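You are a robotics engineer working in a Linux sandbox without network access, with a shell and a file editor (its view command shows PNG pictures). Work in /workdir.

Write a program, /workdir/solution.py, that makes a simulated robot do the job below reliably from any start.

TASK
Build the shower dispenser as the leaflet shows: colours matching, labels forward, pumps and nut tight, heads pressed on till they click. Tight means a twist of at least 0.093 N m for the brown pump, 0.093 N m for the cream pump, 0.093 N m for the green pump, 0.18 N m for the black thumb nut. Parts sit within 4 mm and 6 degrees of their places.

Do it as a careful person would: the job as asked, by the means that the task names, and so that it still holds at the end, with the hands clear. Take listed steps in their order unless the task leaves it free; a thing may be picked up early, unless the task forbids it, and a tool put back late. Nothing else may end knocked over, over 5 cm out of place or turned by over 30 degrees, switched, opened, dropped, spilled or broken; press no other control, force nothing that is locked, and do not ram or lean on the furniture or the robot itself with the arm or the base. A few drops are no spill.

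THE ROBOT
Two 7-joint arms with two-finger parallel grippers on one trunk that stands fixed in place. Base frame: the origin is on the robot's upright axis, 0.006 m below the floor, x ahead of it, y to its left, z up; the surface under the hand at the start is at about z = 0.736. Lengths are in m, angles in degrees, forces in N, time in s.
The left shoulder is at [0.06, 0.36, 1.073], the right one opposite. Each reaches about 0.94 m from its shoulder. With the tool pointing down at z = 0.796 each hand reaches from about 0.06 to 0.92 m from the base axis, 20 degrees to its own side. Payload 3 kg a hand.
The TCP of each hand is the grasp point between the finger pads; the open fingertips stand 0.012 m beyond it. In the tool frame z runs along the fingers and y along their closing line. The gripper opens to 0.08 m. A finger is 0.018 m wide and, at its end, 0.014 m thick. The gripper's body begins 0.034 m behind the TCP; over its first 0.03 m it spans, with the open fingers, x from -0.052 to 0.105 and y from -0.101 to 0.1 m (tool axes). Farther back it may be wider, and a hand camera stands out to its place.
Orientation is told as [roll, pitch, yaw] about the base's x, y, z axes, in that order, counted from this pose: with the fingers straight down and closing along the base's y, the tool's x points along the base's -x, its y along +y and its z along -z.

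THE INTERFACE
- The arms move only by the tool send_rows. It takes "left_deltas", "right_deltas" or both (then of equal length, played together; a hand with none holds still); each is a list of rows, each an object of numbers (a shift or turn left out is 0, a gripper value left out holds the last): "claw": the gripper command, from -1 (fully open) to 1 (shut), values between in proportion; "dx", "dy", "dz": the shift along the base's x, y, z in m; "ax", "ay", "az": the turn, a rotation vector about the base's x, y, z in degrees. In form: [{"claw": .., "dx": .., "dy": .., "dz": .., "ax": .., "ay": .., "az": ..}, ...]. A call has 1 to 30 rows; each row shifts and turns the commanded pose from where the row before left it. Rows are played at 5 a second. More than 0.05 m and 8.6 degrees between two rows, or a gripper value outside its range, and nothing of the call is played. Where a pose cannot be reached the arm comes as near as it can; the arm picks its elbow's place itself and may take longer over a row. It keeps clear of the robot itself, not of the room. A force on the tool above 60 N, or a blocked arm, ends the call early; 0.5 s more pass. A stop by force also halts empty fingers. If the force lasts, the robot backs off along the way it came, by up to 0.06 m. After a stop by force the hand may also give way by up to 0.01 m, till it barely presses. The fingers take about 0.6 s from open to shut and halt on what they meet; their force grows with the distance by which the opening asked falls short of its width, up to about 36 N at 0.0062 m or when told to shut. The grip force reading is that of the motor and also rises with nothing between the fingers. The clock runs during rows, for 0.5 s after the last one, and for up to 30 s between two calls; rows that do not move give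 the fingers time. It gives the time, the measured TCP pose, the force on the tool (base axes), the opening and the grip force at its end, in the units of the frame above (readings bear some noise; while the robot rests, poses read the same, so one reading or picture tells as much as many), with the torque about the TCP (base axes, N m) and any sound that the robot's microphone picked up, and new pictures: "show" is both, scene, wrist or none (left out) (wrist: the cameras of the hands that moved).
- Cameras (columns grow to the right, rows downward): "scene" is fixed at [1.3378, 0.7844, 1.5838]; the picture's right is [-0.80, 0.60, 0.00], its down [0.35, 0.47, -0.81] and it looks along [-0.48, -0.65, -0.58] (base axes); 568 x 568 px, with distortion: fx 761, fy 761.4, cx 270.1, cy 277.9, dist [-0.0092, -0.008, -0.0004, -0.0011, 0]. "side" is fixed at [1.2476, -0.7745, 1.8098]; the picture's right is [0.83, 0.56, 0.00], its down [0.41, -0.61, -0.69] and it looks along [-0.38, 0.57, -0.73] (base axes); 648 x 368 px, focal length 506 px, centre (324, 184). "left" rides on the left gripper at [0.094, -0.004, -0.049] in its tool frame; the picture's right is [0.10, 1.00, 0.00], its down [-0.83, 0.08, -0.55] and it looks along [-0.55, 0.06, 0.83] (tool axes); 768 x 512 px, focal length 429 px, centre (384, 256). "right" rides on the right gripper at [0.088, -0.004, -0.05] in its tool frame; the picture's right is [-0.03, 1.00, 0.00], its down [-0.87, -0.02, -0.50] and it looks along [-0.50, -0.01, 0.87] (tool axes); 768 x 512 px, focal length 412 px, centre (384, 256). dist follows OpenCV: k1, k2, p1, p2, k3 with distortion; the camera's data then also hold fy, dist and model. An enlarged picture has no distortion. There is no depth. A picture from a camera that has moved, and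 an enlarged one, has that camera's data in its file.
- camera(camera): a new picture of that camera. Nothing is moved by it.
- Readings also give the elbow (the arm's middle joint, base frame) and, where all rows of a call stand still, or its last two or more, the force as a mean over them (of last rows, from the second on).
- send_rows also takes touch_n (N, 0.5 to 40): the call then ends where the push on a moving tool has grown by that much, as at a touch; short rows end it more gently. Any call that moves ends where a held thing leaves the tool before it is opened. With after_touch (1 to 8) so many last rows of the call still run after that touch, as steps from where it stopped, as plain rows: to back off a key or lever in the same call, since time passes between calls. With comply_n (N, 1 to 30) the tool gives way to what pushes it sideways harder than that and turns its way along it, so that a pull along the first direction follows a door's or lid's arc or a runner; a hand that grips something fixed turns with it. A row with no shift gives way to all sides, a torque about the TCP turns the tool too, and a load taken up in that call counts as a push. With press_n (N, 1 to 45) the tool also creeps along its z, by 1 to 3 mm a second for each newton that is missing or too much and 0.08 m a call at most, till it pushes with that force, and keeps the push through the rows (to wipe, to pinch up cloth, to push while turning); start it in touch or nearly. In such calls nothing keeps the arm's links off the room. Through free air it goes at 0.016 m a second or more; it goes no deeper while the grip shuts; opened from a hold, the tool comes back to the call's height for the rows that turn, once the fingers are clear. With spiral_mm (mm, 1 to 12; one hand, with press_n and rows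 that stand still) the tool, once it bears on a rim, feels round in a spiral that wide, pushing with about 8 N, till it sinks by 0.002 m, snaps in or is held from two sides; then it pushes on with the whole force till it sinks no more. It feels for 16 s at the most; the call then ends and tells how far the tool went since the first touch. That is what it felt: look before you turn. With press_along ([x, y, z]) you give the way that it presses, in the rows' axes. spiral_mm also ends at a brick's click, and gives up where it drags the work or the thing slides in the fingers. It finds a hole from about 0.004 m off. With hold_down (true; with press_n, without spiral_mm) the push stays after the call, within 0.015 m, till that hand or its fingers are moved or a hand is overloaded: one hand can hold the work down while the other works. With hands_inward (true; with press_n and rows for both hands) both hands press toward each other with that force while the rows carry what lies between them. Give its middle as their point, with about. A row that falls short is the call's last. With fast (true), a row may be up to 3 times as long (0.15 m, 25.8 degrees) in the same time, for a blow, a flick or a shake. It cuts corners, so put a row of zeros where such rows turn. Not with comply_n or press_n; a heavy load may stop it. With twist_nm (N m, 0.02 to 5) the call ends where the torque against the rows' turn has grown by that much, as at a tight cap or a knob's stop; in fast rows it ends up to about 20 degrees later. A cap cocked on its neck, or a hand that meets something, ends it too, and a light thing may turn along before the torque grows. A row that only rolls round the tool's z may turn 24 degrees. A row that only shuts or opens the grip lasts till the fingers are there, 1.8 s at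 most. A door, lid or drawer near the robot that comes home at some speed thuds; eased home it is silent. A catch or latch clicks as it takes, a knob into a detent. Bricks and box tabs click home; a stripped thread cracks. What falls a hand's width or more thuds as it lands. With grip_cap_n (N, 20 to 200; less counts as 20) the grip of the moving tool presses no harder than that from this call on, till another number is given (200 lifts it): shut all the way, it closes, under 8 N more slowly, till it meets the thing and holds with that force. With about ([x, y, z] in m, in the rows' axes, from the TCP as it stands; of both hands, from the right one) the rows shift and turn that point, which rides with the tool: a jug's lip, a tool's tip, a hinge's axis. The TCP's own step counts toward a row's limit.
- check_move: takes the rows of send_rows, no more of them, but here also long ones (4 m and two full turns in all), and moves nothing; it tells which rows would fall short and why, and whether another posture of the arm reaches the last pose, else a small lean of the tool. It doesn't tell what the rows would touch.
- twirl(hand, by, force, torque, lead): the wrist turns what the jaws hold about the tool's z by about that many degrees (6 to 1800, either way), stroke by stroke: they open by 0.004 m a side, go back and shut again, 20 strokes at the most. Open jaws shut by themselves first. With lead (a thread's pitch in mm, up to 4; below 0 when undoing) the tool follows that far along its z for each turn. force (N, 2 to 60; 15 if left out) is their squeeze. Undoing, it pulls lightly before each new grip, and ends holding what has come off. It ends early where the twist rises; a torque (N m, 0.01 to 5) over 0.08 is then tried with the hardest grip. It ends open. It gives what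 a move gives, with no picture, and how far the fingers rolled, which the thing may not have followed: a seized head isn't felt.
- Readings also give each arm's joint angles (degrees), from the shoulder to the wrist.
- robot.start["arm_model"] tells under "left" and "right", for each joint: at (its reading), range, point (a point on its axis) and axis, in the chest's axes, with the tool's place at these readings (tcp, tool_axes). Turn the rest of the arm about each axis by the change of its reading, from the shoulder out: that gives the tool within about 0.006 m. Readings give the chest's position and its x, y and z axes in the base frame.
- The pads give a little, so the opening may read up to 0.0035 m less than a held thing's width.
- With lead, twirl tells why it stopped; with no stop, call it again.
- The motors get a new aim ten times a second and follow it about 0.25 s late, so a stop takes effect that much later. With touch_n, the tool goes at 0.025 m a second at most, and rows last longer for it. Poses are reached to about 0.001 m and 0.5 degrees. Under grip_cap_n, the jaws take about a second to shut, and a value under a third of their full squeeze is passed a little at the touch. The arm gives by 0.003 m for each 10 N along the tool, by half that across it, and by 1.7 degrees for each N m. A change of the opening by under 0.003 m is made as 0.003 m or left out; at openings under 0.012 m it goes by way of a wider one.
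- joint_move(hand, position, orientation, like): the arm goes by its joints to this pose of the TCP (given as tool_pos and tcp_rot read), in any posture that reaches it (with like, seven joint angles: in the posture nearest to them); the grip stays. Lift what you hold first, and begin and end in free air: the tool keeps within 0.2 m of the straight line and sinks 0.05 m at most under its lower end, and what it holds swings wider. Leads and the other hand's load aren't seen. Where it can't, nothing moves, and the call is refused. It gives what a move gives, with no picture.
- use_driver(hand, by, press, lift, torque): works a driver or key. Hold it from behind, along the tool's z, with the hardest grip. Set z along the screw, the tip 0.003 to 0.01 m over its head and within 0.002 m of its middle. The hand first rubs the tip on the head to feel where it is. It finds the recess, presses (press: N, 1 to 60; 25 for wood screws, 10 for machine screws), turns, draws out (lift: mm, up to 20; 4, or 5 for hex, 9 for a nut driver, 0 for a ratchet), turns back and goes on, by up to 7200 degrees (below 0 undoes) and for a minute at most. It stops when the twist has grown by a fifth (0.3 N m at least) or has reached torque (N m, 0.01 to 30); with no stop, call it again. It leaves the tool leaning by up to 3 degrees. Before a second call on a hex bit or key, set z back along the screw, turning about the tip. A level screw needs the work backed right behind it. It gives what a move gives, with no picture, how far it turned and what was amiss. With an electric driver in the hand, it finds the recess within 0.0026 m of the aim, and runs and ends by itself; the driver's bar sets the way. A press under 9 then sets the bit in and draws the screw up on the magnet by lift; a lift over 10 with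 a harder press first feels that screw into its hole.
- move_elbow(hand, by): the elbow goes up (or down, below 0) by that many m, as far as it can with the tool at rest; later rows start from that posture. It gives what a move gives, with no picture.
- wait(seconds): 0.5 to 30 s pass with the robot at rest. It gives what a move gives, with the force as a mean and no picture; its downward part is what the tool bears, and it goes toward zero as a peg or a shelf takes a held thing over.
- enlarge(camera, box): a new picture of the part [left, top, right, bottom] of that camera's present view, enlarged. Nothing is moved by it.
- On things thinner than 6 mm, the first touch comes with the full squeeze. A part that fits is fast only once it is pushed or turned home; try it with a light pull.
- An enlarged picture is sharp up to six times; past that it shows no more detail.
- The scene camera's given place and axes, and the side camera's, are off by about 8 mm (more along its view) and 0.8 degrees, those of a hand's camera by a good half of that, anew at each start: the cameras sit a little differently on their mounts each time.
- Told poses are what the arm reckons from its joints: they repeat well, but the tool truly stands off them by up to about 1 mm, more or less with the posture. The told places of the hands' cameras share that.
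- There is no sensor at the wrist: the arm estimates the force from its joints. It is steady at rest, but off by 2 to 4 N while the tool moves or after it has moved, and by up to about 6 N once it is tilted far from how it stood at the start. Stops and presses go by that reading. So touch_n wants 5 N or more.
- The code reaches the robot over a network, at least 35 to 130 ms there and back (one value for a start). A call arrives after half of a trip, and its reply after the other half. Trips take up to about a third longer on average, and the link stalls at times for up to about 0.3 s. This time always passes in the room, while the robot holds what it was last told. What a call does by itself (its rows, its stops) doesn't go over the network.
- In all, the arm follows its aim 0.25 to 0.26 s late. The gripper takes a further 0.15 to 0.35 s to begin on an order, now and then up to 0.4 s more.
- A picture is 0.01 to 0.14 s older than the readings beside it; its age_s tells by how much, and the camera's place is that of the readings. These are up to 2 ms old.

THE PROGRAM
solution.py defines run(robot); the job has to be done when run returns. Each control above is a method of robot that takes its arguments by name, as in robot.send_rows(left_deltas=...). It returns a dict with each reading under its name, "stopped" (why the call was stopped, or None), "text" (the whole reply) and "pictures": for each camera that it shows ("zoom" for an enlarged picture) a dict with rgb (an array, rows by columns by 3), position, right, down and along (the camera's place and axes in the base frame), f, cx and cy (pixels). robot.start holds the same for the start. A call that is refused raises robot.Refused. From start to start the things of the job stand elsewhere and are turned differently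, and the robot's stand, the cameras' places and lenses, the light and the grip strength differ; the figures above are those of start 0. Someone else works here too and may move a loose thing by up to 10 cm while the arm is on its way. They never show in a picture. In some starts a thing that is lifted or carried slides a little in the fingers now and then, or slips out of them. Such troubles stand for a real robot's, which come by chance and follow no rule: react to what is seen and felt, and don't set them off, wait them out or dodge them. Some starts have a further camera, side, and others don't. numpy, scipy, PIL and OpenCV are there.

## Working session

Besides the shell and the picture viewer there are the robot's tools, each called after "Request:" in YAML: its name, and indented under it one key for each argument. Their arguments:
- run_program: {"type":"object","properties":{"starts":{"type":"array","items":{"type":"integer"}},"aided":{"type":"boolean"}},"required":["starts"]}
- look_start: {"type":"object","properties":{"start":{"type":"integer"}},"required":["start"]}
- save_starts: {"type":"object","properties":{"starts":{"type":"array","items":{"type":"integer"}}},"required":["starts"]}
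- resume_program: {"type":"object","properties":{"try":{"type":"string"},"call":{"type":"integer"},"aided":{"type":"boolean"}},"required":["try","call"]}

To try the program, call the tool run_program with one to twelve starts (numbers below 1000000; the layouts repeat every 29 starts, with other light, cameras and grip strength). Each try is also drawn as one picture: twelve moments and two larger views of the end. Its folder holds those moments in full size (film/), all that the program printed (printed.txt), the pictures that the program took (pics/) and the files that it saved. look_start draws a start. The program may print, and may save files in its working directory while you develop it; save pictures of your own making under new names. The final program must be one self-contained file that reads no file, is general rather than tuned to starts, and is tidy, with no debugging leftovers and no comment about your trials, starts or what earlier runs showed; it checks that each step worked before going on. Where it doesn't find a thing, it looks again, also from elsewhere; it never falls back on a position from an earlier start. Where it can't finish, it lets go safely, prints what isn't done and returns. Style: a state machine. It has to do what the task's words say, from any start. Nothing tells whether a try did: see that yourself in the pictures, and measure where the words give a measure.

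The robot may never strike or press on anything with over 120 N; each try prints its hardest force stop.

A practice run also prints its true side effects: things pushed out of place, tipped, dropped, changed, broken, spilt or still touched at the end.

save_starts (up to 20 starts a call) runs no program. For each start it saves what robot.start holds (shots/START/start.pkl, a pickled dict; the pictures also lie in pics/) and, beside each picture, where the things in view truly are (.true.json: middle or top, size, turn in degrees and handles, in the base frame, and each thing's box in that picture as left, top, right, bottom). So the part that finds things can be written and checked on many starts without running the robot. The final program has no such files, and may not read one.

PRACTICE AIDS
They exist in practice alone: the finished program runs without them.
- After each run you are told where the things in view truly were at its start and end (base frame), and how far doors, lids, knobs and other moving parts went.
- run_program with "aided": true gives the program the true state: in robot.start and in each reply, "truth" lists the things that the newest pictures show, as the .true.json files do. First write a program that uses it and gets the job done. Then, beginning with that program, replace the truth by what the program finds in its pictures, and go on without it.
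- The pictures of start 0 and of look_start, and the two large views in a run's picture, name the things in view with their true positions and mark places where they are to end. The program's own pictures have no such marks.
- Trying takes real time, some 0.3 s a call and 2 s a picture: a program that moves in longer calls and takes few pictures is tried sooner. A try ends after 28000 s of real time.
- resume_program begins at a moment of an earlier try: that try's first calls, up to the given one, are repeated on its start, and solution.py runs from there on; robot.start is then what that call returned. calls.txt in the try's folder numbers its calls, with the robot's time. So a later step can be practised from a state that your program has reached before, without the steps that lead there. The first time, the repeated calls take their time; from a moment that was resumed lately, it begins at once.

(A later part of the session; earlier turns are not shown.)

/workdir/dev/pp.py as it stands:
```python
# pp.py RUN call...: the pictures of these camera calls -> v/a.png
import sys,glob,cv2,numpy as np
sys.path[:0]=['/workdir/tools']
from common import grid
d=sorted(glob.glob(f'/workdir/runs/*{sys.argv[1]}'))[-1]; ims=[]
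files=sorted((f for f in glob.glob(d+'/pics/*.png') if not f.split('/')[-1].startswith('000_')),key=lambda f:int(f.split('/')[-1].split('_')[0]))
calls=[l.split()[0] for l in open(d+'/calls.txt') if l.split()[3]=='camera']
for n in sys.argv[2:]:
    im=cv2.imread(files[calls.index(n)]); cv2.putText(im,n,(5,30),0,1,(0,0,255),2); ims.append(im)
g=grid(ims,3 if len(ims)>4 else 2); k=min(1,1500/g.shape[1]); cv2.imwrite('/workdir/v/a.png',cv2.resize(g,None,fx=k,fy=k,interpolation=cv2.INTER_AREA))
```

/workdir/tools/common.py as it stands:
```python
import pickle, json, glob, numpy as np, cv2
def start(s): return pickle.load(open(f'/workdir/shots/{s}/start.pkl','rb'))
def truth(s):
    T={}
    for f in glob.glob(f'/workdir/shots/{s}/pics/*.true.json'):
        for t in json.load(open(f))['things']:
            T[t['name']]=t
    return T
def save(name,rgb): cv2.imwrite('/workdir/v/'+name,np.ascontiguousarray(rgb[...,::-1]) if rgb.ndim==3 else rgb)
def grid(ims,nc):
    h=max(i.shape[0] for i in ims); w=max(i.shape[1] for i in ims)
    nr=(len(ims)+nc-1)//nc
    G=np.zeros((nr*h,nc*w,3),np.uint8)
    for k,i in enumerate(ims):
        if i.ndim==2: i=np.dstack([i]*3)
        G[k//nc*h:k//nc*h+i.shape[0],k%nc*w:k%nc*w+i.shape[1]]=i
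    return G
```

```bash
cd /workdir && cat src/g_job.py | sed -n 1,420p
```

```text
from f_plan import *
# ---------------------------------------------------------------- looking

# Where a camera stands over the board and the point that it looks at: outward along it, and towards the robot.
BOARD_SIGHTS = [((x, y), (0.9 * x, 0)) for x, y in ((0.36, 0.17), (0.12, 0.17), (0.12, -0.15), (0.36, -0.15))]


class Eyes:
    """Takes the hands' cameras to where they see what is wanted."""

    def __init__(self, scene, hands):
        self.scene, self.hands = scene, hands

    def survey(self, board, sights=BOARD_SIGHTS):
        """Views from high above the board. Each hand takes these sights on its own side."""
        views, offsets = [], box((0, 0.07, 0.14), (0, 0.06, 0.12), [0])
        board = board if board[1, 0] > 0 else board @ turn(Z, 180)
        for hand, mirror in zip(self.hands, ([1, 1, 1], [-1, 1, 1])):
            for eye, target in sights:
                eyes, target = (offsets + [*eye, 0.42]) * mirror, np.r_[target, 0] * mirror
                tools, costs = hand.aims(apply(board, eyes), apply(board, target))
                costs = costs + 8 * norm(offsets)[:, None] + 0.5 * np.abs(tools[..., :3, 0] @ board[:3, 0])
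                choice = hand.choose(tools.reshape(-1, 4, 4), costs.ravel())
                if choice:
                    hand.travel(*choice[1:])
                    views.append(hand.picture())
            hand.park()
        return views

    def look_round(self, board):
        """Views of what stands beyond the board's ends and behind its back."""
        back = np.sign(board[1, 0])
        behind, beyond = ((0.12, -0.08 * back), (0.08, 0.38 * back)), ((0.5, 0.18), (0.55, 0.05 * back - 0.03))
        return self.survey(board, [behind, beyond])

    def look_at(self, points, subject=None, count=2, nearest=0.22, facing=None):
        """Views of the points from directions well apart; if normals are given, of a face with one of them."""
        target, others, views = points.mean(0), self.scene.bodies([subject]), []
        bearing, slant, _ = box(ALL_ROUND[::3] + 30 * self.scene.random.random(), (8, 22, 36, 50, 62), [0]).T
        directions = (turn(Z, bearing) @ turn(Y, slant))[:, :3, 2]
        hidden = [np.any([body.hides(points, target + 0.3 * way, MM) for body in others], axis=0).mean()
                  for way in directions]
        costs, distances = 5 * np.array(hidden) + ((slant - 30) / 45) ** 2, nearest + np.array([0, 0.08, 0.18])
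        if facing is not None:
            costs[angle(directions[:, None], facing).min(1) > 60] = np.inf
        for _ in range(count):
            choices = []
            for hand in self.hands:
                tools, leans = hand.aims((target + np.multiply.outer(distances, directions)).reshape(-1, 3), target)
                total = 0.5 * leans + np.add.outer(4 * distances, costs).reshape(-1, 1) + 0.4 * hand.parked
                choice = hand.choose(tools.reshape(-1, 4, 4), total.ravel())
                choices += [(*choice, hand)] if choice else []
            if choices:
                _, posture, tool, hand = min(choices, key=lambda choice: choice[0])
                hand.travel(posture, tool)
                views.append(hand.picture())
                costs += 3 * np.exp(-(angle(directions, views[-1].eye - target) / 40) ** 2)
        return views

    def look_past(self, hand, target, view, count):
        """Views of a point from different sides, past what the hand holds. view is the one from where it is now."""
        scene, home, views = self.scene, hand.aim, []
        rolls, offsets = np.arange(-120, 121, 30), box(*[np.arange(-2, 3) * 0.05] * 2, (0, 0.03, 0.07))
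        tools = (shift(offsets)[:, None] @ about(target, turn(Z, rolls)) @ home).reshape(-1, 4, 4)
        costs = np.add.outer(norm(offsets) / 0.06, np.abs(rolls) / 120).ravel()
        keep = np.all([view.sees(apply(home @ inverse(tools), target - drop * Z), [hand.load], 3 * MM)
                       for drop in (0, 0.01)], axis=0)
        keep = np.flatnonzero(keep)[np.argsort(costs[keep])[:150]]
        postures, able = hand.chain.solve(tools[keep], hand.posture, 25)
        able &= (hand.chain.strain(postures) < 1.2) & (hand.room(postures, scene.obstacles([hand.load])) > 8 * MM)
        tools, costs = tools[keep], np.where(able | (costs[keep] == 0), costs[keep], np.inf)
        eyes = apply(tools @ inverse(home), view.eye)
        others = scene.bodies([hand.load])
        costs[[any(body.hides(target[None], eye)[0] for body in others) for eye in eyes]] = np.inf
        while len(views) < count and np.isfinite(costs).any():
            k = costs.argmin()
            if costs[k] > 0:
                hand.travel(postures[k], tools[k])
            views.append(hand.picture() if costs[k] > 0 else view)
            costs += 3 * np.cos(np.radians(heading(eyes - target) - heading(eyes[k] - target))) ** 2
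            costs[k] = np.inf
        return views

    def gauge(self, hand):
        """Finds how a part sits in the fingers, where it may slide and pivot. Gives the view that showed it."""
        def fitted(start):
            part.pose = start
            fit(part, [view], (3, 2, 1), others, PINCHED, axes)
            doubt = 0.1 * np.tanh(apart(part.pose, before, 6 * MM, 7))
            return agreement(part, [view], others, 0.7 * MM) - doubt, part.pose

        part, view, axes = hand.load, hand.picture(), hand.pose[:3, :3]
        others, before = self.scene.bodies([part]), hand.pose @ hand.hold
        poses = hand.pose @ turn(Y, np.arange(-30, 31, 3)) @ hand.hold
        spins = turn(Z, np.arange(-24, 25, 4) if part.kind == "head" else [0])
        spun = (poses[:, None] @ spins).reshape(-1, 4, 4)
        slips = box(np.arange(-8, 9), [0], np.arange(-4, 9)) * 1.5 * MM @ axes.T
        scores = likeness(part.shape, spun, slips, [view], others, 1.5 * MM)
        slid = (shift(slips[scores.argmax(1)]) @ spun)[np.argsort(-scores.max(1))[:5]]
        sunk = shift(box([0], [0], (-3, -5, -7, -9)) * MM)[:, None] @ poses[9:-9]
        found = [fitted(start) for start in (*poses[5:-5], *before @ spins, *slid, *sunk.reshape(-1, 4, 4))]
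        if max(score for score, _ in found) < 0.3:
            slips = box(np.linspace(-0.5, 0.5, 11), [0], (0, 0.1, 0.2)) * part.shape.radius @ axes.T
            found += [fitted(shift(slip) @ start) for slip in slips for start in poses[7:-7:3]]
        score, part.pose = max(found, key=lambda item: item[0])
        if score > 0.2:
            fit(part, [view], (1, 0.7), others, PINCHED + [0, 0, 0, 0, 0.015, 0], axes)
            hand.sighted(view.eye)
        part.pose = hand.pose @ hand.hold
        return view


# ---------------------------------------------------------------- the job

MOST_SURVEYS, MOST_TRIES, MOST_TROUBLES = 3, 14, 80
# A part has gone into its place once it is less than so many millimetres above its goal.
ENTERED = {"bottle": 18.0, "pump": 2.0, "plate": 3.5, "nut": 10.0, "head": 5.5}
# The pitch (mm) of each thread, the twist (N m) it is given, well over what counts as tight, and where it is gripped.
THREADS = {"pump": (3.0, 0.17, 19.0), "nut": (1.0, 0.3, 14.5)}
HOVER = np.array([0.05 * Z])
# Offsets (tool x, y) at which a part is tried when it does not go in at once.
PECKS = np.vstack([0 * X] + [ring(radius, 0, sides=sides)[np.argsort(np.arange(sides) % (sides // 2), kind="stable")]
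                             for radius, sides in ((1.3, 6), (2.5, 12))]) * MM


class Job:
    """The state machine. Each state is a method that does one thing, checks it and gives the next state."""

    def __init__(self, robot):
        self.robot, self.scene = robot, Scene()
        self.hands = [Hand(robot, name, self.scene) for name in HANDS]
        self.hands[0].other, self.hands[1].other = self.hands[::-1]
        self.eyes = Eyes(self.scene, self.hands)
        self.part = self.move = self.fresh = None
        self.to_shift, self.setbacks = [], []
        self.surveys = self.troubles = 0

    def run(self, state):
        """Goes from state to state. Whatever goes wrong in one, the hands are made safe first."""
        while state:
            try:
                state = state()
            except Exception as trouble:
                print(f"Trouble: {trouble}")
                self.troubles += 1
                state = self.recover if state != self.finish else self.report

    @property
    def due(self):
        """The parts of the leaflet's first step that is not complete."""
        pending = [part for part in self.scene.parts.values() if not part.done]
        return [part for part in pending if STEPS.index(part.kind) == min(STEPS.index(p.kind) for p in pending)]

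    # -- finding out what to do

    def survey(self):
        """Finds the board, the holder, what stands round them and the parts."""
        scene, pictures = self.scene, dict(self.robot.start["pictures"])
        self.surveys += 1
        for hand in self.hands:
            hand.slide(shift(Z * max(1.15 - hand.pose[2, 3], 0)) @ hand.pose, 0.04, claw=-0.25)
        for hand in self.hands:
            hand.park()
        for name in pictures if self.surveys > 1 else ():
            pictures[name] = self.robot.camera(camera=name)["pictures"][name]
        board = find_board([View(picture) for picture in pictures.values()])
        askew = turn(Z, 8 * (self.surveys - 1))
        views = [] if board is None else self.eyes.survey(board @ askew)
        found = views and find_fixture(board, views)
        if not found:
            raise Trouble("the holder and its board were not found")
        views += self.eyes.look_round(found[0].pose @ askew)
        scene.furnish(*found)
        views = [scene.balance(view) for view in views]
        scene.leaflet = find_leaflet(scene.table, views) or scene.leaflet
        scene.basket = find_basket(scene.table, views) or scene.basket
        if not (scene.leaflet and scene.basket) and self.surveys < MOST_SURVEYS:
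            scene.fixture = None
            raise Trouble("the leaflet or the basket was not found")
        for part in scene.parts.values():
            scene.find(part, views)
        scene.read_order(views)
        for part in scene.loose():
            if part.kind == "bottle":
                scene.read_label(part, views)
        self.to_shift = [part for part in scene.loose() if boxed_in(scene, self.hands, part)]
        return self.choose

    def choose(self):
        """Picks the part to deal with next: one that is missing, one that must be shifted, or one that is due."""
        def rank(part):
            return Planner(self.scene, self.hands, part).pick_cost + part.tries // 3 * 4 - 4 * (part is self.part)

        if self.scene.fixture is None:
            return self.survey if self.surveys < MOST_SURVEYS else self.finish
        due = [part for part in self.due if part.tries < MOST_TRIES]
        if not due or self.troubles > MOST_TROUBLES:
            return self.finish
        missing = [part for part in self.scene.parts.values() if part.pose is None and (part in due or not part.sought)]
        self.to_shift = [part for part in self.to_shift if part in self.scene.loose() and part.tries < MOST_TRIES // 2]
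        if missing or self.to_shift or len(due) == 1:
            self.part = (missing + self.to_shift + due)[0]
        else:
            self.part = min(due, key=rank)
        self.part.tries += 1
        if missing:
            return self.search
        return self.plan if self.part is self.fresh else self.inspect

    def search(self):
        """Looks for a missing part, first where it was last and then at whatever has not been seen yet."""
        scene, part, views = self.scene, self.part, []
        cells = apply(scene.table, box(np.arange(-0.48, 0.5, 0.02), np.arange(-0.3, 0.26, 0.02), [0.022]))
        if part.hope is None:
            near = scene.fixture.middle if part.last_seen is None else part.last_seen
            part.hope = 0.05 + np.exp(-(norm((cells - near)[:, :2]) / 0.12) ** 2)
            part.hope *= scene.clearance(cells[:, None]) > 4 * MM
        hope, neighbours = part.hope, norm(cells[:, None] - cells) < 0.07
        for _ in range(8):
            patch = neighbours[(neighbours @ hope).argmax()]
            patch = cells[patch & (hope > 0.3 * hope[patch].max())]
            views = views[-2:] + self.eyes.look_at(patch, nearest=0.3)
            part.sought = not (views and scene.find(part, views))
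            if not part.sought:
                return self.inspect
            for view in views[-2:]:
                hope[view.sees(cells, scene.bodies()) & (norm(cells - view.eye) < 0.45)] *= 0.2
            hope[norm(cells - patch.mean(0)) < 0.07] *= 0.3
        part.tries += 3
        raise Trouble(f"the {part.name} was not found")

    def inspect(self):
        """Looks at the part from close by, and at whatever lies round it."""
        scene, part = self.scene, self.part
        points, before = apply(part.pose, part.shape.skin[::len(part.shape.skin) // 40]), part.centre
        views = self.eyes.look_at(points[scene.clearance(points[:, None], [part]) > -MM], part)
        if not views:
            raise Trouble(f"the {part.name} cannot be looked at")
        scene.review(views, part)
        if not scene.find(part, views) or norm(part.centre - before) > 0.05:
            return self.choose
        for _ in range(3 if part.kind == "bottle" else 0):
            doubtful = scene.read_label(part, views)
            if len(doubtful):
                labels = apply(part.pose, ring(BOTTLE_HALF, LABEL_ROWS[0], sides=4) * scene.unit)
                views += self.eyes.look_at(labels, part, 1, facing=doubtful)
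        self.fresh, part.hope = part, None
        return self.judge

    def judge(self):
        """Decides from what was seen whether the part is home, needs fastening or has to be taken up.
        A part that is fast would lift others along, so it is only looked at again."""
        part = self.part
        beside, above, tilted, turned = self.scene.misfit(part)
        entered = beside < (12 if part.fastened else 7) and above < 12.5 and tilted < 10
        if entered and part in self.due and part.faced and turned < 5:
            home = above < 3 and (tilted < 5 or part.kind == "head")
            part.done = home and (part.fastened or part.kind in ("bottle", "plate"))
            if part.kind in THREADS and not part.done and part.tries < MOST_TRIES:
                part.tries += 1
                return self.screw
        if part.fastened:
            self.fresh, part.tries = None, part.tries + 3
        if part in self.to_shift and part.handled and not boxed_in(self.scene, self.hands, part):
            self.to_shift.remove(part)
        return self.choose if part.handled else self.plan

    def plan(self):
        """Works out how to bring the part nearer to its seat."""
        part, self.fresh = self.part, None
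        planner = Planner(self.scene, self.hands, part)
        part.pose = planner.place
        other = None if planner.picks else hindrance(self.scene, self.hands, part)
        if other and other.tries < MOST_TRIES // 2:
            self.to_shift.insert(0, other)
            return self.choose
        barred = [purpose for purpose in self.setbacks if planner.holder and self.setbacks.count(purpose) > 1]
        self.move = planner.best(barred if part in self.due and part.faced else barred + ["seat"])
        if not planner.holder:
            return self.approach if self.move else self.contrive
        if not self.move:
            raise Trouble(f"there is no clear way to set the {part.name} down")
        return self.carry

    def contrive(self):
        """Works out how to get at a part that no plain move reaches."""
        coaxer = Coaxer(self.scene, self.hands, self.part)
        self.move = coaxer.to_room()
        if not self.move or self.part.tries > MOST_TRIES // 3:
            found = easing(self.scene, self.hands, self.part)
            if found:
                self.scene.eased.append(found[0])
                self.move = found[1]
                return self.ease
        self.move = self.move or coaxer.graze() or coaxer.nudge()
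        if not self.move:
            self.part.tries += 2
            self.scene.mishaps.clear()
            self.to_shift = [part for part in self.to_shift if part is not self.part]
            raise Trouble(f"there is no clear way to move the {self.part.name}")
        return self.approach

    def ease(self):
        """Slides the leaflet or the board a little with the fingertips, and sees where everything is then."""
        scene, move, hand, body = self.scene, self.move, self.move.hand, self.scene.eased[-1]
        hand.jaws(move.opening)
        hand.travel(move.pick_posture, shift(move.way_in[-1]) @ move.entry)
        if hand.enter(move.entry):
            hand.slide(shift(move.way_out[-1]) @ move.entry, 0.004, touch_n=25)
            short = norm(move.way_out[-1] - difference(move.entry, hand.pose)[:3])
            body.move(max(1 - short / EASING, 0) * difference(body.pose, move.goal), scene.riders(body))
        hand.withdraw(np.vstack([0 * Z, move.way_in]) - 8 * MM * unit(move.way_out[-1]))
        views = self.eyes.survey(scene.fixture.pose @ shift(np.mean(BOARD_Y) * scene.unit * Y))
        views += self.eyes.look_round(scene.fixture.pose)
        scene.track(views)
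        scene.leaflet = find_leaflet(scene.table, views) or scene.leaflet
        for part in scene.loose():
            scene.find(part, views)
        return self.choose

    # -- taking a part

    def approach(self):
        """Brings the open fingers near the part and makes sure that it is still there."""
        scene, part, move, hand = self.scene, self.part, self.move, self.move.hand
        if hand.width > move.opening + 3 * MM:
            hand.jaws(move.opening)
        hand.travel(move.pick_posture, shift(move.way_in[-1]) @ part.pose @ move.entry)
        hand.jaws(move.opening)
        view, others = hand.picture(), scene.bodies([part])
        if view.sees(apply(part.pose, part.shape.rough_skin), others).mean() > (0.15 if part.kind == "plate" else 0.4):
            fit(part, [view], (4, 2.5, 1.5, 1), others, NUDGED)
            gone = scene.credit(part, [view]) < 0.55 * part.clarity and agreement(part, [view], others) < 0.55
            if gone and not scene.dread(hand.pose) > 0.5:
                scene.mishaps.append(hand.pose)
                raise Trouble(f"the {part.name} is not where it was")
        return self.grasp if move.grip else self.shove

    def shove(self):
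        """Slides a part that cannot be lifted along the board, between the fingers or ahead of them."""
        part, move, hand = self.part, self.move, self.move.hand
        tool, part.handled = part.pose @ move.entry, True
        self.scene.mishaps.append(tool)
        if not hand.enter(tool):
            raise Trouble(f"the hand met something on its way to the {part.name}")
        if move.purpose == "shove":
            hand.jaws(0)
        raised, end = shift(move.way_out) @ tool
        if hand.slide(raised, touch_n=15):
            hand.slide(end, 0.005, touch_n=8)
        part.pose = shift(difference(end, hand.aim)[:3]) @ move.goal
        if move.purpose == "shove":
            hand.jaws(0.018)
        hand.withdraw(np.vstack([0 * Z, move.way_in]) - 3 * MM * unit(move.way_out[-1]))
        return self.inspect

    def grasp(self):
        """Closes the fingers on the part and lifts it clear."""
        part, move, hand = self.part, self.move, self.move.hand
        tool, hover, part.handled, part.fastened = part.pose @ move.entry, hand.aim, True, False
        if hand.enter(tool):
            hand.jaws(0)
            may_swivel = part.kind == "head" and move.grip.costs >= 2
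            if max(move.grip.widths - (15 if may_swivel else 6) * MM, EMPTY) < hand.width < move.grip.widths + 3 * MM:
                short = (inverse(hand.pose) @ tool)[:3, 3] * [1, 0, 1]
                hand.take(part, move.grip, shift(short) @ inverse(move.grip.poses))
                self.setbacks = []
                if hand.withdraw(move.way_out):
                    return self.gauge
                hand.slide(tool, touch_n=15)
            hand.let_go(move.opening)
        hand.haven = hover
        self.scene.mishaps.append(tool)
        raise Trouble(f"the fingers did not get the {part.name}")

    def gauge(self):
        """Sees how the part sits in the fingers, and plans anew if that is not as meant."""
        hand = self.move.hand
        self.eyes.gauge(hand)
        as_meant = apart(inverse(hand.hold), self.move.grip.poses, 4 * MM, 8) < 1
        return self.carry if as_meant and not self.setbacks else self.plan

    # -- setting it down

    def carry(self):
        """Takes the part to just above where it is to go."""
        move, hand = self.move, self.move.hand
        hand.travel(move.place_posture, shift(move.way_down[-1]) @ move.goal @ inverse(hand.hold))
        return self.aim

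    def aim(self):
        """Looks once more at the part in the fingers, and at the thing that it is to go into or onto."""
        scene, part, move, hand = self.scene, self.part, self.move, self.move.hand
        view, posture = self.eyes.gauge(hand), hand.posture
        if apart(inverse(hand.hold), move.grip.poses, 6 * MM, 12) > 1:
            raise Trouble(f"the {part.name} has slid in the fingers")
        if move.purpose != "seat":
            on_board = inverse(scene.fixture.pose) @ move.goal
            scene.track([view])
            move.goal = scene.fixture.pose @ on_board
            return self.insert if move.purpose == "rack" else self.set_down
        seat, views = scene.seat(part), [view]
        if part.kind != "bottle":
            views = self.eyes.look_past(hand, scene.opening(part), view, 1 if part.kind == "pump" else 2)
        for other in views:
            other.blinds.append(Body(part.shape, other.tool @ hand.hold))
        move.goal = scene.sight_seat(part, views) @ inverse(seat) @ move.goal
        if any(other is not view for other in views):
            hand.travel(posture, shift(move.way_down[-1]) @ move.goal @ inverse(hand.hold))
            self.eyes.gauge(hand)
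        return self.insert

    def set_down(self):
        """Lowers the part onto a free spot."""
        move, hand = self.move, self.move.hand
        tool = move.goal @ inverse(hand.hold)
        hand.slide(shift(move.way_down[-1]) @ tool)
        hand.slide(shift(-MM * Z) @ tool, 0.004, touch_n=6)
        if hand.pose[2, 3] > tool[2, 3] + 7 * MM and self.setbacks.count("spot") < 2:
            self.scene.mishaps.append(tool)
```

```bash
cd /workdir && sed -n 420,700p src/g_job.py; sed -n 1,70p src/d_scene.py; sed -n 290,400p src/d_scene.py
```

```text
            self.scene.mishaps.append(tool)
            raise Trouble(f"the {self.part.name} met something on its way down")
        return self.release

    def insert(self):
        """Lowers the part into its seat or the rack; where it does not go in, feels round for the opening."""
        scene, part, move, hand = self.scene, self.part, self.move, self.move.hand
        tool = move.goal @ inverse(hand.hold)
        height = move.way_down[-1, 2]
        for offset in apply(turn(Z, heading(np.cross(tool[:3, 1], Z))), PECKS if self.setbacks else PECKS[:7]):
            hand.slide(shift(offset + height * Z) @ tool)
            hand.slide(shift(offset - 4 * MM * Z) @ tool, 0.003, touch_n=6)
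            if hand.pose[2, 3] - tool[2, 3] < ENTERED[part.kind] * scene.unit:
                return self.press if part.kind == "head" else self.release
            hand.slide(shift(3 * MM * Z) @ hand.aim)
            height = hand.aim[2, 3] - tool[2, 3]
        scene.mishaps.append(tool)
        raise Trouble(f"the {part.name} does not go into its place")

    def press(self):
        """Pushes the head that the fingers hold onto its stem."""
        self.part.fastened = self.move.hand.press_down()
        return self.release

    def release(self):
        """Opens the fingers, wide where there is room so that nothing clings to a pad, and draws them back."""
        part, move, hand = self.part, self.move, self.move.hand
        openings = move.grip.widths + np.array([8, 14, 20, 26]) * MM
        room = way_room(np.array([hand.pose] * len(openings)), openings, move.way_back, self.scene.obstacles([part]))
        hand.let_go(openings.max(where=room > 3 * MM, initial=openings[0]))
        if not hand.withdraw(move.way_back):
            raise Trouble(f"the hand was held back on its way from the {part.name}")
        if move.purpose != "seat" or part.fastened:
            return self.inspect
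        return {"pump": self.screw, "nut": self.screw, "head": self.push}.get(part.kind, self.inspect)

    # -- fastening it

    def hover(self, point, opening):
        """Brings a hand upright over a point of the part. Gives the hand, and its pose for where the point is seen."""
        scene, part, choices = self.scene, self.part, []
        tools = shift(point) @ turn(Z, ALL_ROUND) @ pose(TOOL_DOWN)
        for hand in self.hands:
            postures, costs = hand.reach_along(tools, [HOVER], scene.obstacles([part]))
            costs += np.abs(postures[:, 6] - (hand.chain.low + hand.chain.high)[6] / 2) + 0.4 * hand.parked
            choices.append((costs.min(), hand, postures[costs.argmin()], tools[costs.argmin()]))
        cost, hand, posture, tool = min(choices, key=lambda choice: choice[0])
        if cost == np.inf:
            raise Trouble(f"no hand reaches the {part.name} from above")
        hand.travel(posture, shift(HOVER[0]) @ tool)
        hand.jaws(opening)
        before = part.centre
        fit(part, [hand.picture()], (4, 2.5, 1.5, 1), scene.bodies([part]), SHIFTED)
        return hand, shift(part.centre - before) @ tool

    def push(self):
        """Pushes a head that has not clicked yet with the shut fingertips."""
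        hand, tool = self.hover(self.part.pose[:3, 3] + (HEAD * self.scene.unit + 0.016) * Z, 0)
        hand.clicked = False
        self.part.fastened = hand.enter(tool) and hand.press_down()
        hand.withdraw(HOVER)
        return self.inspect

    def screw(self):
        """Runs a pump or the nut down its thread from above. It is tight once it has borne the twist twice running."""
        scene, part = self.scene, self.part
        lead, torque, height = THREADS[part.kind]
        opening, above = np.ptp(part.shape.solids[0][:, 0]) + 0.012, max(scene.misfit(part)[1], 0) * scene.unit
        hand, tool = self.hover(part.pose[:3, 3] + height * scene.unit * Z, opening)
        if not hand.enter(tool):
            raise Trouble(f"the fingers met something on their way to the {part.name}")
        left, part.fastened = 360 * (above + 2 * MM) / (lead * MM) + 180, False
        while left > 30 and not part.fastened:
            left -= max(hand.twirl(min(left, 1800), lead), 90)
            if "twist" in hand.stopped:
                hand.slide(pose(tool[:3, :3], hand.aim[:3, 3]))
                part.fastened = all(hand.wring(torque, opening) for _ in range(2))
            elif hand.stopped:
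                break
        part.pose = shift(part.pose[:3, 3] - np.clip(tool[2, 3] - hand.pose[2, 3], 0, above) * Z)
        hand.jaws(opening)
        hand.withdraw(HOVER)
        return self.inspect

    # -- when things go wrong, and the end

    def recover(self):
        """Takes the hands back to free air after a step has failed."""
        self.fresh = None
        for hand in self.hands:
            haven, hand.haven = hand.haven, None
            if haven is not None and apart(hand.pose, haven, 3 * MM, 3) > 1:
                hand.slide(haven, touch_n=20)
        if any(hand.load for hand in self.hands):
            self.setbacks.append(self.move and self.move.purpose)
            return self.gauge if self.move and len(self.setbacks) < 7 else self.put_down
        return self.choose

    def put_down(self):
        """Lowers what the hand holds till it rests, and lets go."""
        hand = next(hand for hand in self.hands if hand.load)
        hand.haven = hand.aim
        try:
            hand.slide(shift(-Z * self.scene.lift(hand.load)) @ hand.aim, 0.004, touch_n=6)
        finally:
            hand.let_go(hand.width + 0.01)
        return self.recover

    def finish(self):
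        """Takes both hands clear of the work."""
        for hand in self.hands:
            hand.park()
        return self.report

    def report(self):
        """Tells what is left undone."""
        pending = [part.name for part in self.scene.parts.values() if not part.done]
        if not self.scene.parts:
            print("Nothing is done: the holder was not found.")
        elif pending:
            print("Not done:", ", ".join(pending))
        else:
            print("The dispenser is built.")


def run(robot):
    job = Job(robot)
    job.run(job.survey)
from c_vision import *
# ---------------------------------------------------------------- the scene

class Obstacles:
    """Points to keep clear of, above a ground whose height is given by a function."""

    FAR = 0.025

    def __init__(self, points, ground=lambda points: -1):
        self.points, self.ground = points, ground
        self.tree = cKDTree(points, balanced_tree=False, compact_nodes=False)

    def close_by(self):
        """The same obstacles, quicker to ask since gaps are told only up to a few millimetres."""
        other = copy.copy(self)
        other.FAR = 6 * MM
        return other

    def gaps(self, centres, radii):
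        """The least gap that each group of balls leaves."""
        distance = self.tree.query(centres, distance_upper_bound=np.max(radii) + self.FAR, eps=0.02)[0]
        return (np.minimum(distance, centres[..., 2] - self.ground(centres)) - radii).min(-1, initial=self.FAR)


class Part(Body):
    """A loose part of the kit. Its pose is None while it is not known where it is."""

    def __init__(self, kind, colour, shape):
        super().__init__(shape)
        self.kind, self.colour, self.name = kind, colour, f"{colour} {kind}"
        self.round, self.faced = kind in ("pump", "nut"), kind != "bottle"
        self.handled = self.fastened = self.done = self.sought = False
        self.tries, self.last_seen, self.hope = 0, None, None
        self.clarity = 0.45 if self.name == "green head" else 0.62
        self.core = (shape.solids[0].min(0) + shape.solids[0].max(0)) / 2

    @property
    def centre(self):
        return apply(self.pose, self.core)

    def lose(self):
        self.last_seen, self.pose = self.centre, None

    def lies(self):
        """The orientations in which the part can rest, as poses that put its core at the origin."""
        side = turn(X, 90)
        ways = {"bottle": [(np.eye(4), 90, 10), (side, 360, 10), (turn(X, 55), 360, 15)],
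                "pump": [(side, 360, 6), (turn(X, 79), 360, 6), (np.eye(4), 1, 1)],
                "plate": [(np.eye(4), 360, 4), (turn(X, 171), 360, 4)],
                "nut": [(np.eye(4), 1, 1), (side, 180, 20)],
                "head": [(way, 360, 15) for way in [*turn(X, [0, -25, 25, 180]), *side @ turn(Z, [-76, 76])]]}
        turns = [turn(Z, np.arange(0, span, step)) @ way for way, span, step in ways[self.kind]]
        return np.concatenate(turns) @ shift(-self.core)


class Scene:
    """What is known about the things on the table."""

    def __init__(self):
        self.fixture = self.holder = self.leaflet = self.basket = None
        self.parts, self.order = {}, COLOURS
        self.random, self.mishaps, self.eased = np.random.default_rng(0), [], []

    @property
    def furniture(self):
        return [body for body in (self.fixture, self.holder, self.leaflet, self.basket) if body]

    def furnish(self, fixture, scale):
        self.fixture = Body(Shape(*bench_pieces(), scale, spacing=4, grain=3), fixture.pose)
        self.holder = Body(Shape(*holder_pieces(), scale, spacing=3, grain=3), fixture.pose)
            found = agreement(body, views, others) - doubt, body.pose
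            body.move(difference(body.pose, before), riders)
            return found

        others, before = self.bodies([body]), body.pose
        places = [(max(agreement(body, views, others), 0.4), before), tried(before, (4, 2.5, 1.5), NUDGED, 0)]
        if any(view.sees(apply(before, body.shape.points)).mean() > 0.3 for view in views):
            places += [tried(before @ shift(x * MM * X), (7, 4, 2.5, 1.5), LEVEL, 0.04) for x in (-6, 0, 6)]
            if max(score for score, _ in places) < 0.55:
                places.append(tried(before, (25, 15, 8, 4, 2), LEVEL, 0.15))
            if max(score for score, _ in places) < 0.55 and body is self.holder:
                places.append(tried(self.scan(body, views, self.bodies([body, *riders])), (10, 6, 4, 2), LEVEL, 0.15))
        return difference(before, max(places, key=lambda item: item[0])[1])

    @staticmethod
    def scan(body, views, others):
        """A rough pose for a body that has been moved by up to a hand's width."""
        turns, found = about(body.middle, turn(Z, np.arange(-40, 41, 5))) @ body.pose, []
        moves = box(*[np.arange(-3, 4) * 6 * MM] * 2, [0])
        for offset in box(*[np.arange(-2, 3) * 42 * MM] * 2, [0]):
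            scores = likeness(body.shape, shift(offset) @ turns, moves, views, others, 4 * MM)
            which, move = np.unravel_index(scores.argmax(), scores.shape)
            found.append((scores.max(), shift(offset + moves[move]) @ turns[which]))
        return max(found, key=lambda item: item[0])[1]

    def riders(self, body):
        """What stands on a piece of furniture and goes along when that slides."""
        built = [part for part in self.parts.values() if part.done]
        if body is not self.fixture:
            return built if body is self.holder else []
        lying = [part for part in self.loose() if self.lift(part) < 0.01]
        return [self.holder] + built + [part for part in lying if self.ground(part.centre) > self.table[2, 3]]

    def track(self, views):
        """Follows the board and the holder, which slide when they are pushed. Grazing views misplace the board."""
        if any(angle(view.pose[:3, 2], -Z) < 55 for view in views):
            self.fixture.move(self.follow(self.fixture, views), self.riders(self.fixture))
        self.holder.move(self.follow(self.holder, views, self.riders(self.holder)), self.riders(self.holder))

    def opening(self, part):
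        """A point just over the neck, stem or stud that takes a part."""
        if part.kind in ("plate", "nut"):
            return apply(self.holder.pose, np.r_[POST[:2], STUD_TOP + 2] * self.unit)
        height = MOUTH if part.kind == "pump" else SEAT_HEIGHTS["pump"] + STEM_TOP
        return apply(self.seat(self.parts["bottle", part.colour]), (height + 3) * Z * self.unit)

    def sight_seat(self, part, views):
        """The seat of a part in the hand, shifted to where the views show the neck, stem or stud that takes it."""
        scene = self.supposing({part: None})
        scene.track(views)
        if part.kind == "bottle":
            return self.seat(part)
        taker = self.parts.get(({"pump": "bottle", "head": "pump"}.get(part.kind), part.colour))
        mate = Body(taker.shape, self.seat(taker)) if taker else Body(stud_shape(self.unit / MM), self.holder.pose)
        before = mate.middle
        fit(mate, views, (3, 2, 1, 0.6), scene.bodies([taker or self.holder]), SHIFTED)
        return shift((mate.middle - before) * [1, 1, 0]) @ self.seat(part)

    def review(self, views, subject):
        """Follows whatever else has moved, among the things that these views of a subject show well."""
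        self.track(views)
        for part in (part for part in self.loose() if part is not subject):
            skin, others = apply(part.pose, part.shape.skin[::20]), self.bodies([part])
            in_view = all(view.sees(skin, others).mean() > 0.7 for view in views)
            if in_view and self.credit(part, views) < 0.6 * part.clarity:
                self.find(part, views)

    # -- print and colours

    def read_order(self, views):
        """Which colour goes into which pocket, by the tags on the holder's front."""
        tags = [apply(self.holder.pose, box(x + np.linspace(-20, 20, 9), [TAG_Y], (16, 31)) * self.unit)
                for x in POCKETS[:, 0]]
        tints = {colour: [self.tint(colour, tag, views, self.bodies()).mean() for tag in tags] for colour in COLOURS}
        self.order = max(itertools.permutations(COLOURS),
                         key=lambda order: sum(tints[colour][k] for k, colour in enumerate(order)))

    @staticmethod
    def keep_face(bottle, before):
        """A bottle's label is still known to be on the same face only if the bottle is much where it was."""
        bottle.faced &= before is not None and bottle.pose is not None
        if bottle.faced:
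            ways = bottle.pose @ turn(Z, SQUARE)
            changes = apart(ways, before, 0.015, 23)
            bottle.pose, bottle.faced = ways[changes.argmin()], bool(changes.min() < 1)

    def read_label(self, bottle, views):
        """Turns a bottle's frame to where its label is. Gives the normals of the faces that are still in doubt."""
        faces, strengths = bottle.pose @ turn(Z, SQUARE), np.full(4, np.nan)
        heights = np.add.outer(LABEL_ROWS, np.add.outer((-1.5, 0, 1.5), (-0.7, 0, 0.7)))
        patch = box(np.arange(-13, 13, 0.5), [-BOTTLE_HALF], heights.ravel()) * self.unit
        for (k, face), view in itertools.product(enumerate(faces), views):
            points = apply(face, patch)
            facing = angle(view.eye - points.mean(0), -face[:3, 1]) < 68
            if facing and view.sees(points[::37], self.bodies([bottle])).all():
                light = view.hues(points)[0].reshape(-1, *heights.shape).mean((0, 3))
                below, name, above = light * (-4 if bottle.colour == "cream" else 1)
                strengths[k] = np.fmax(strengths[k], (name - np.maximum(below, above)).max())
        unseen = np.isnan(strengths)
        if (strengths > 0.1).any() or unseen.sum() <= 1:
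            bottle.pose, bottle.faced = faces[np.where(unseen, 0.1, strengths).argmax()], True
        elif not unseen[0]:
            bottle.faced = False
        return -faces[unseen & (not bottle.faced), :3, 1]
```

```bash
cd /workdir && grep -n "LABEL" src/*.py; grep -n "def lettering" -A28 src/*.py; awk '$4=="camera"{printf "%s(%s) ", $1,$2}' runs/049_start2004/calls.txt | cut -c1-1200; head -3 runs/049_start2004/calls.txt
```

```text
src/b_models.py:14:LABEL_ROWS = (51.3, 57.4, 62.0)  # the name, and the blank rows under and over it
src/d_scene.py:379:        heights = np.add.outer(LABEL_ROWS, np.add.outer((-1.5, 0, 1.5), (-0.7, 0, 0.7)))
src/g_job.py:245:                labels = apply(part.pose, ring(BOTTLE_HALF, LABEL_ROWS[0], sides=4) * scene.unit)
6(8.3) 8(9.8) 11(15.4) 13(17.1) 17(24.6) 19(26.2) 22(32.9) 24(34.5) 29(45.5) 31(47.9) 35(55.3) 37(58.0) 41(94.5) 43(96.8) 48(132.7) 57(145.4) 59(147.3) 61(154.1) 64(156.9) 70(177.0) 77(186.8) 79(191.1) 82(210.4) 90(221.1) 94(227.6) 98(243.7) 103(251.4) 117(266.1) 123(275.9) 125(280.1) 129(294.1) 131(297.7) 136(308.9) 141(316.6) 151(329.5) 157(341.4) 160(347.0) 162(356.1) 165(362.3) 167(366.0) 169(370.2) 173(376.6) 178(384.3) 189(397.1) 195(410.6) 197(412.9) 199(417.0) 202(423.5) 204(427.8) 206(431.6) 211(441.2) 216(448.8) 223(459.6) 229(472.5) 231(474.9) 233(484.4) 235(486.3) 244(503.2) 249(511.2) 269(532.0) 275(537.4) 281(542.3) 293(564.2) 308(657.6) 311(663.0) 313(670.9) 315(672.9) 320(686.1) 325(693.7) 336(704.5) 342(714.2) 344(718.1) 349(732.3) 354(740.3) 374(762.8) 381(779.0) 396(873.5) 399(879.6) 401(883.0) 403(886.9) 411(901.2) 424(927.0) 426(932.0) 433(945.2) 441(959.0) 443(960.9) 447(968.3) 452(976.1) 466(990.8) 472(1001.3) 475(1006.9) 479(1018.8) 484(1026.5) 499(1041.8) 509(1061.6) 524(1157.9) 526(1162.1)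 528(1166.2) 530(1168.3) 537(1184.5) 542(1192.0) 550(1200.8) 556(1206.9) 567(1218.0) 573(1224.0) 579(1236.0) 581(1238.9) 583(1243.5) 586(1250.0) 595(1274.3) 600(1282.0) 6
1 1.4 s send_rows
2 2.5 s send_rows
3 3.5 s joint_move
```

```bash
cd /workdir && python dev/pp.py 049_start2004 41 43 48 57 59 61 64 70 77 && cp v/a.png v/b.png && python dev/pp.py 049_start2004 79 82 90 94 98 103 117 123 125
```

```text
(no output)
```

View /workdir/v/b.png

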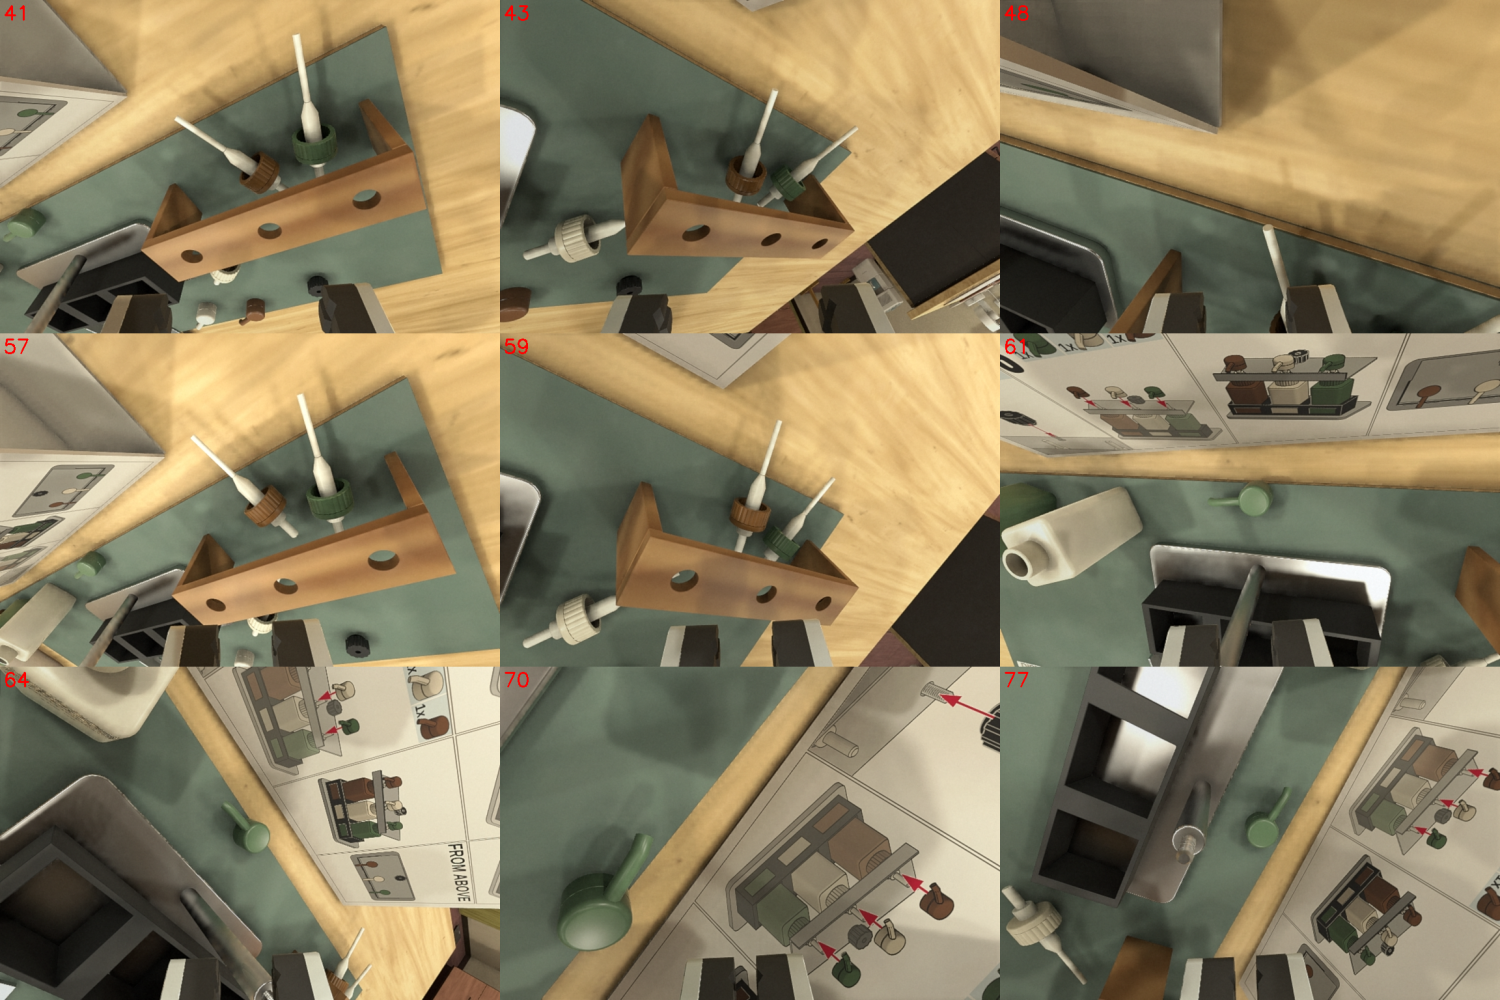

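View /workdir/v/a.png

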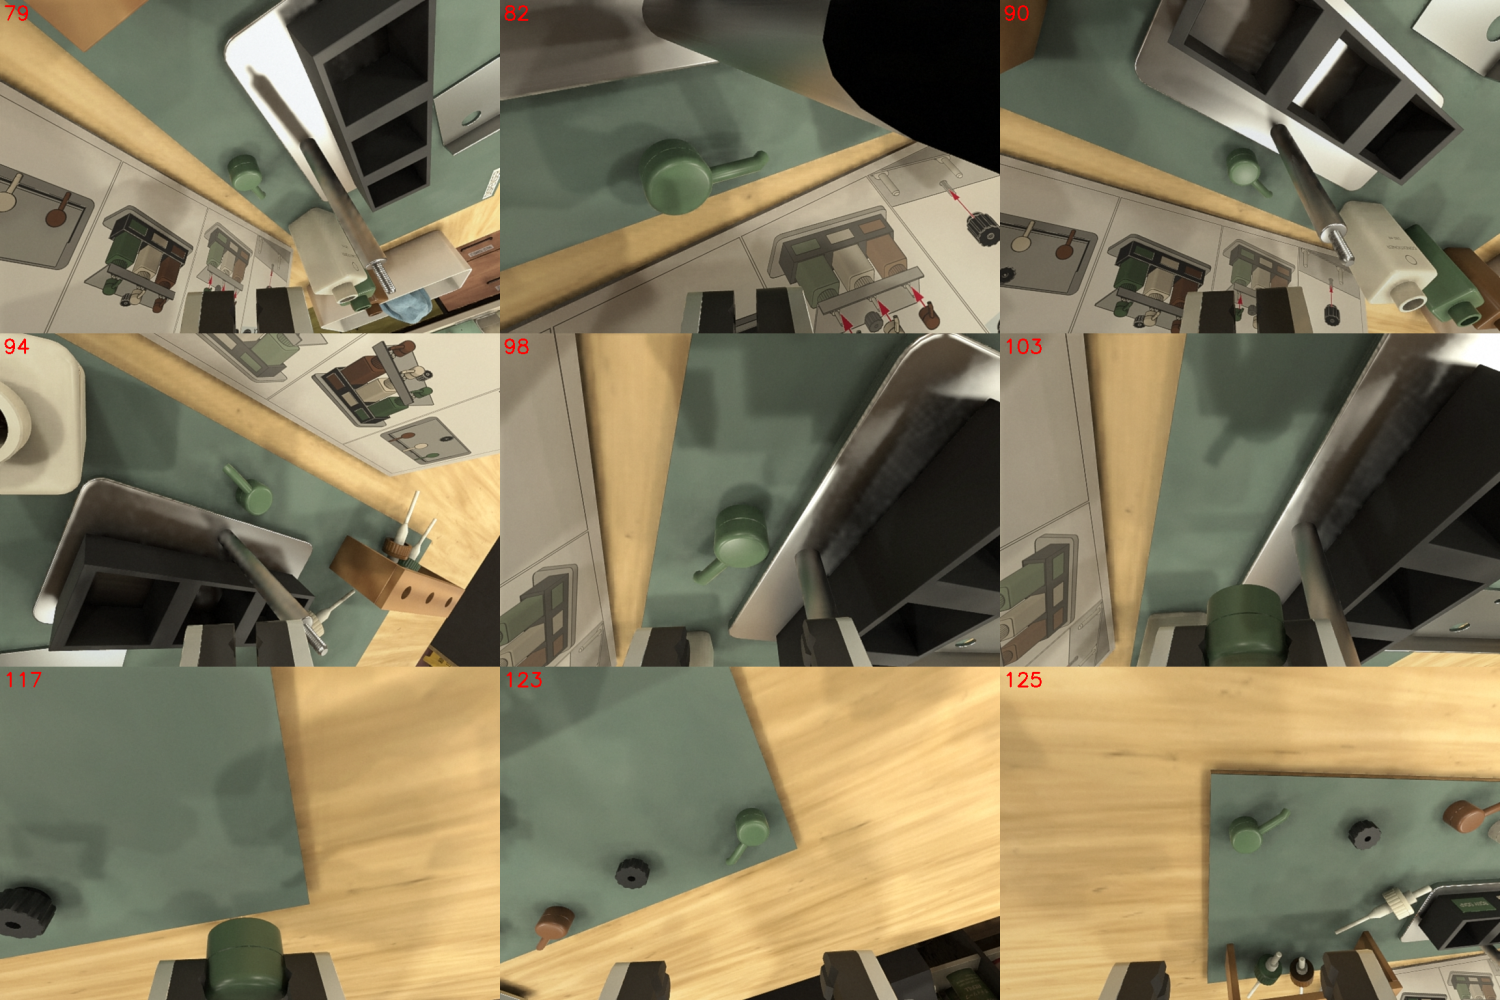

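```bash
cd /workdir && python dev/pp.py 049_start2004 129 131 136 141 151 157 160 162 165 && cp v/a.png v/b.png && python dev/pp.py 049_start2004 167 169 173 195 197 199 202 229 231
```

```text
(no output)
```

View /workdir/v/b.png

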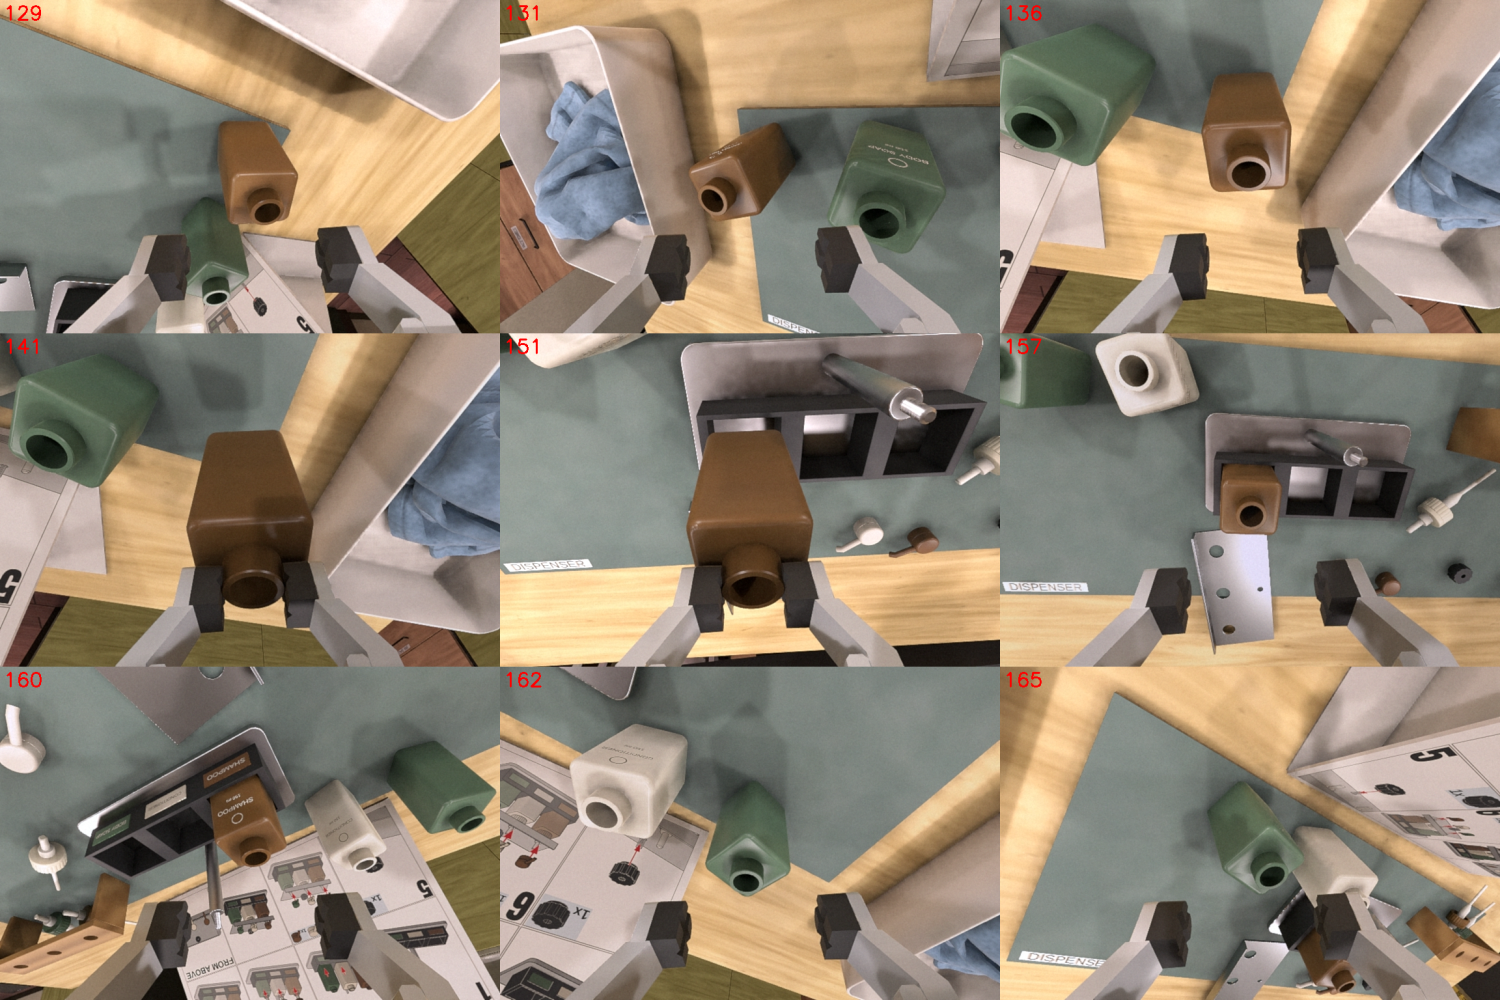

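```bash
cd /workdir && python dev/pp.py 049_start2004 199 202 204 206 211 216 223 229 231
```

```text
(no output)
```

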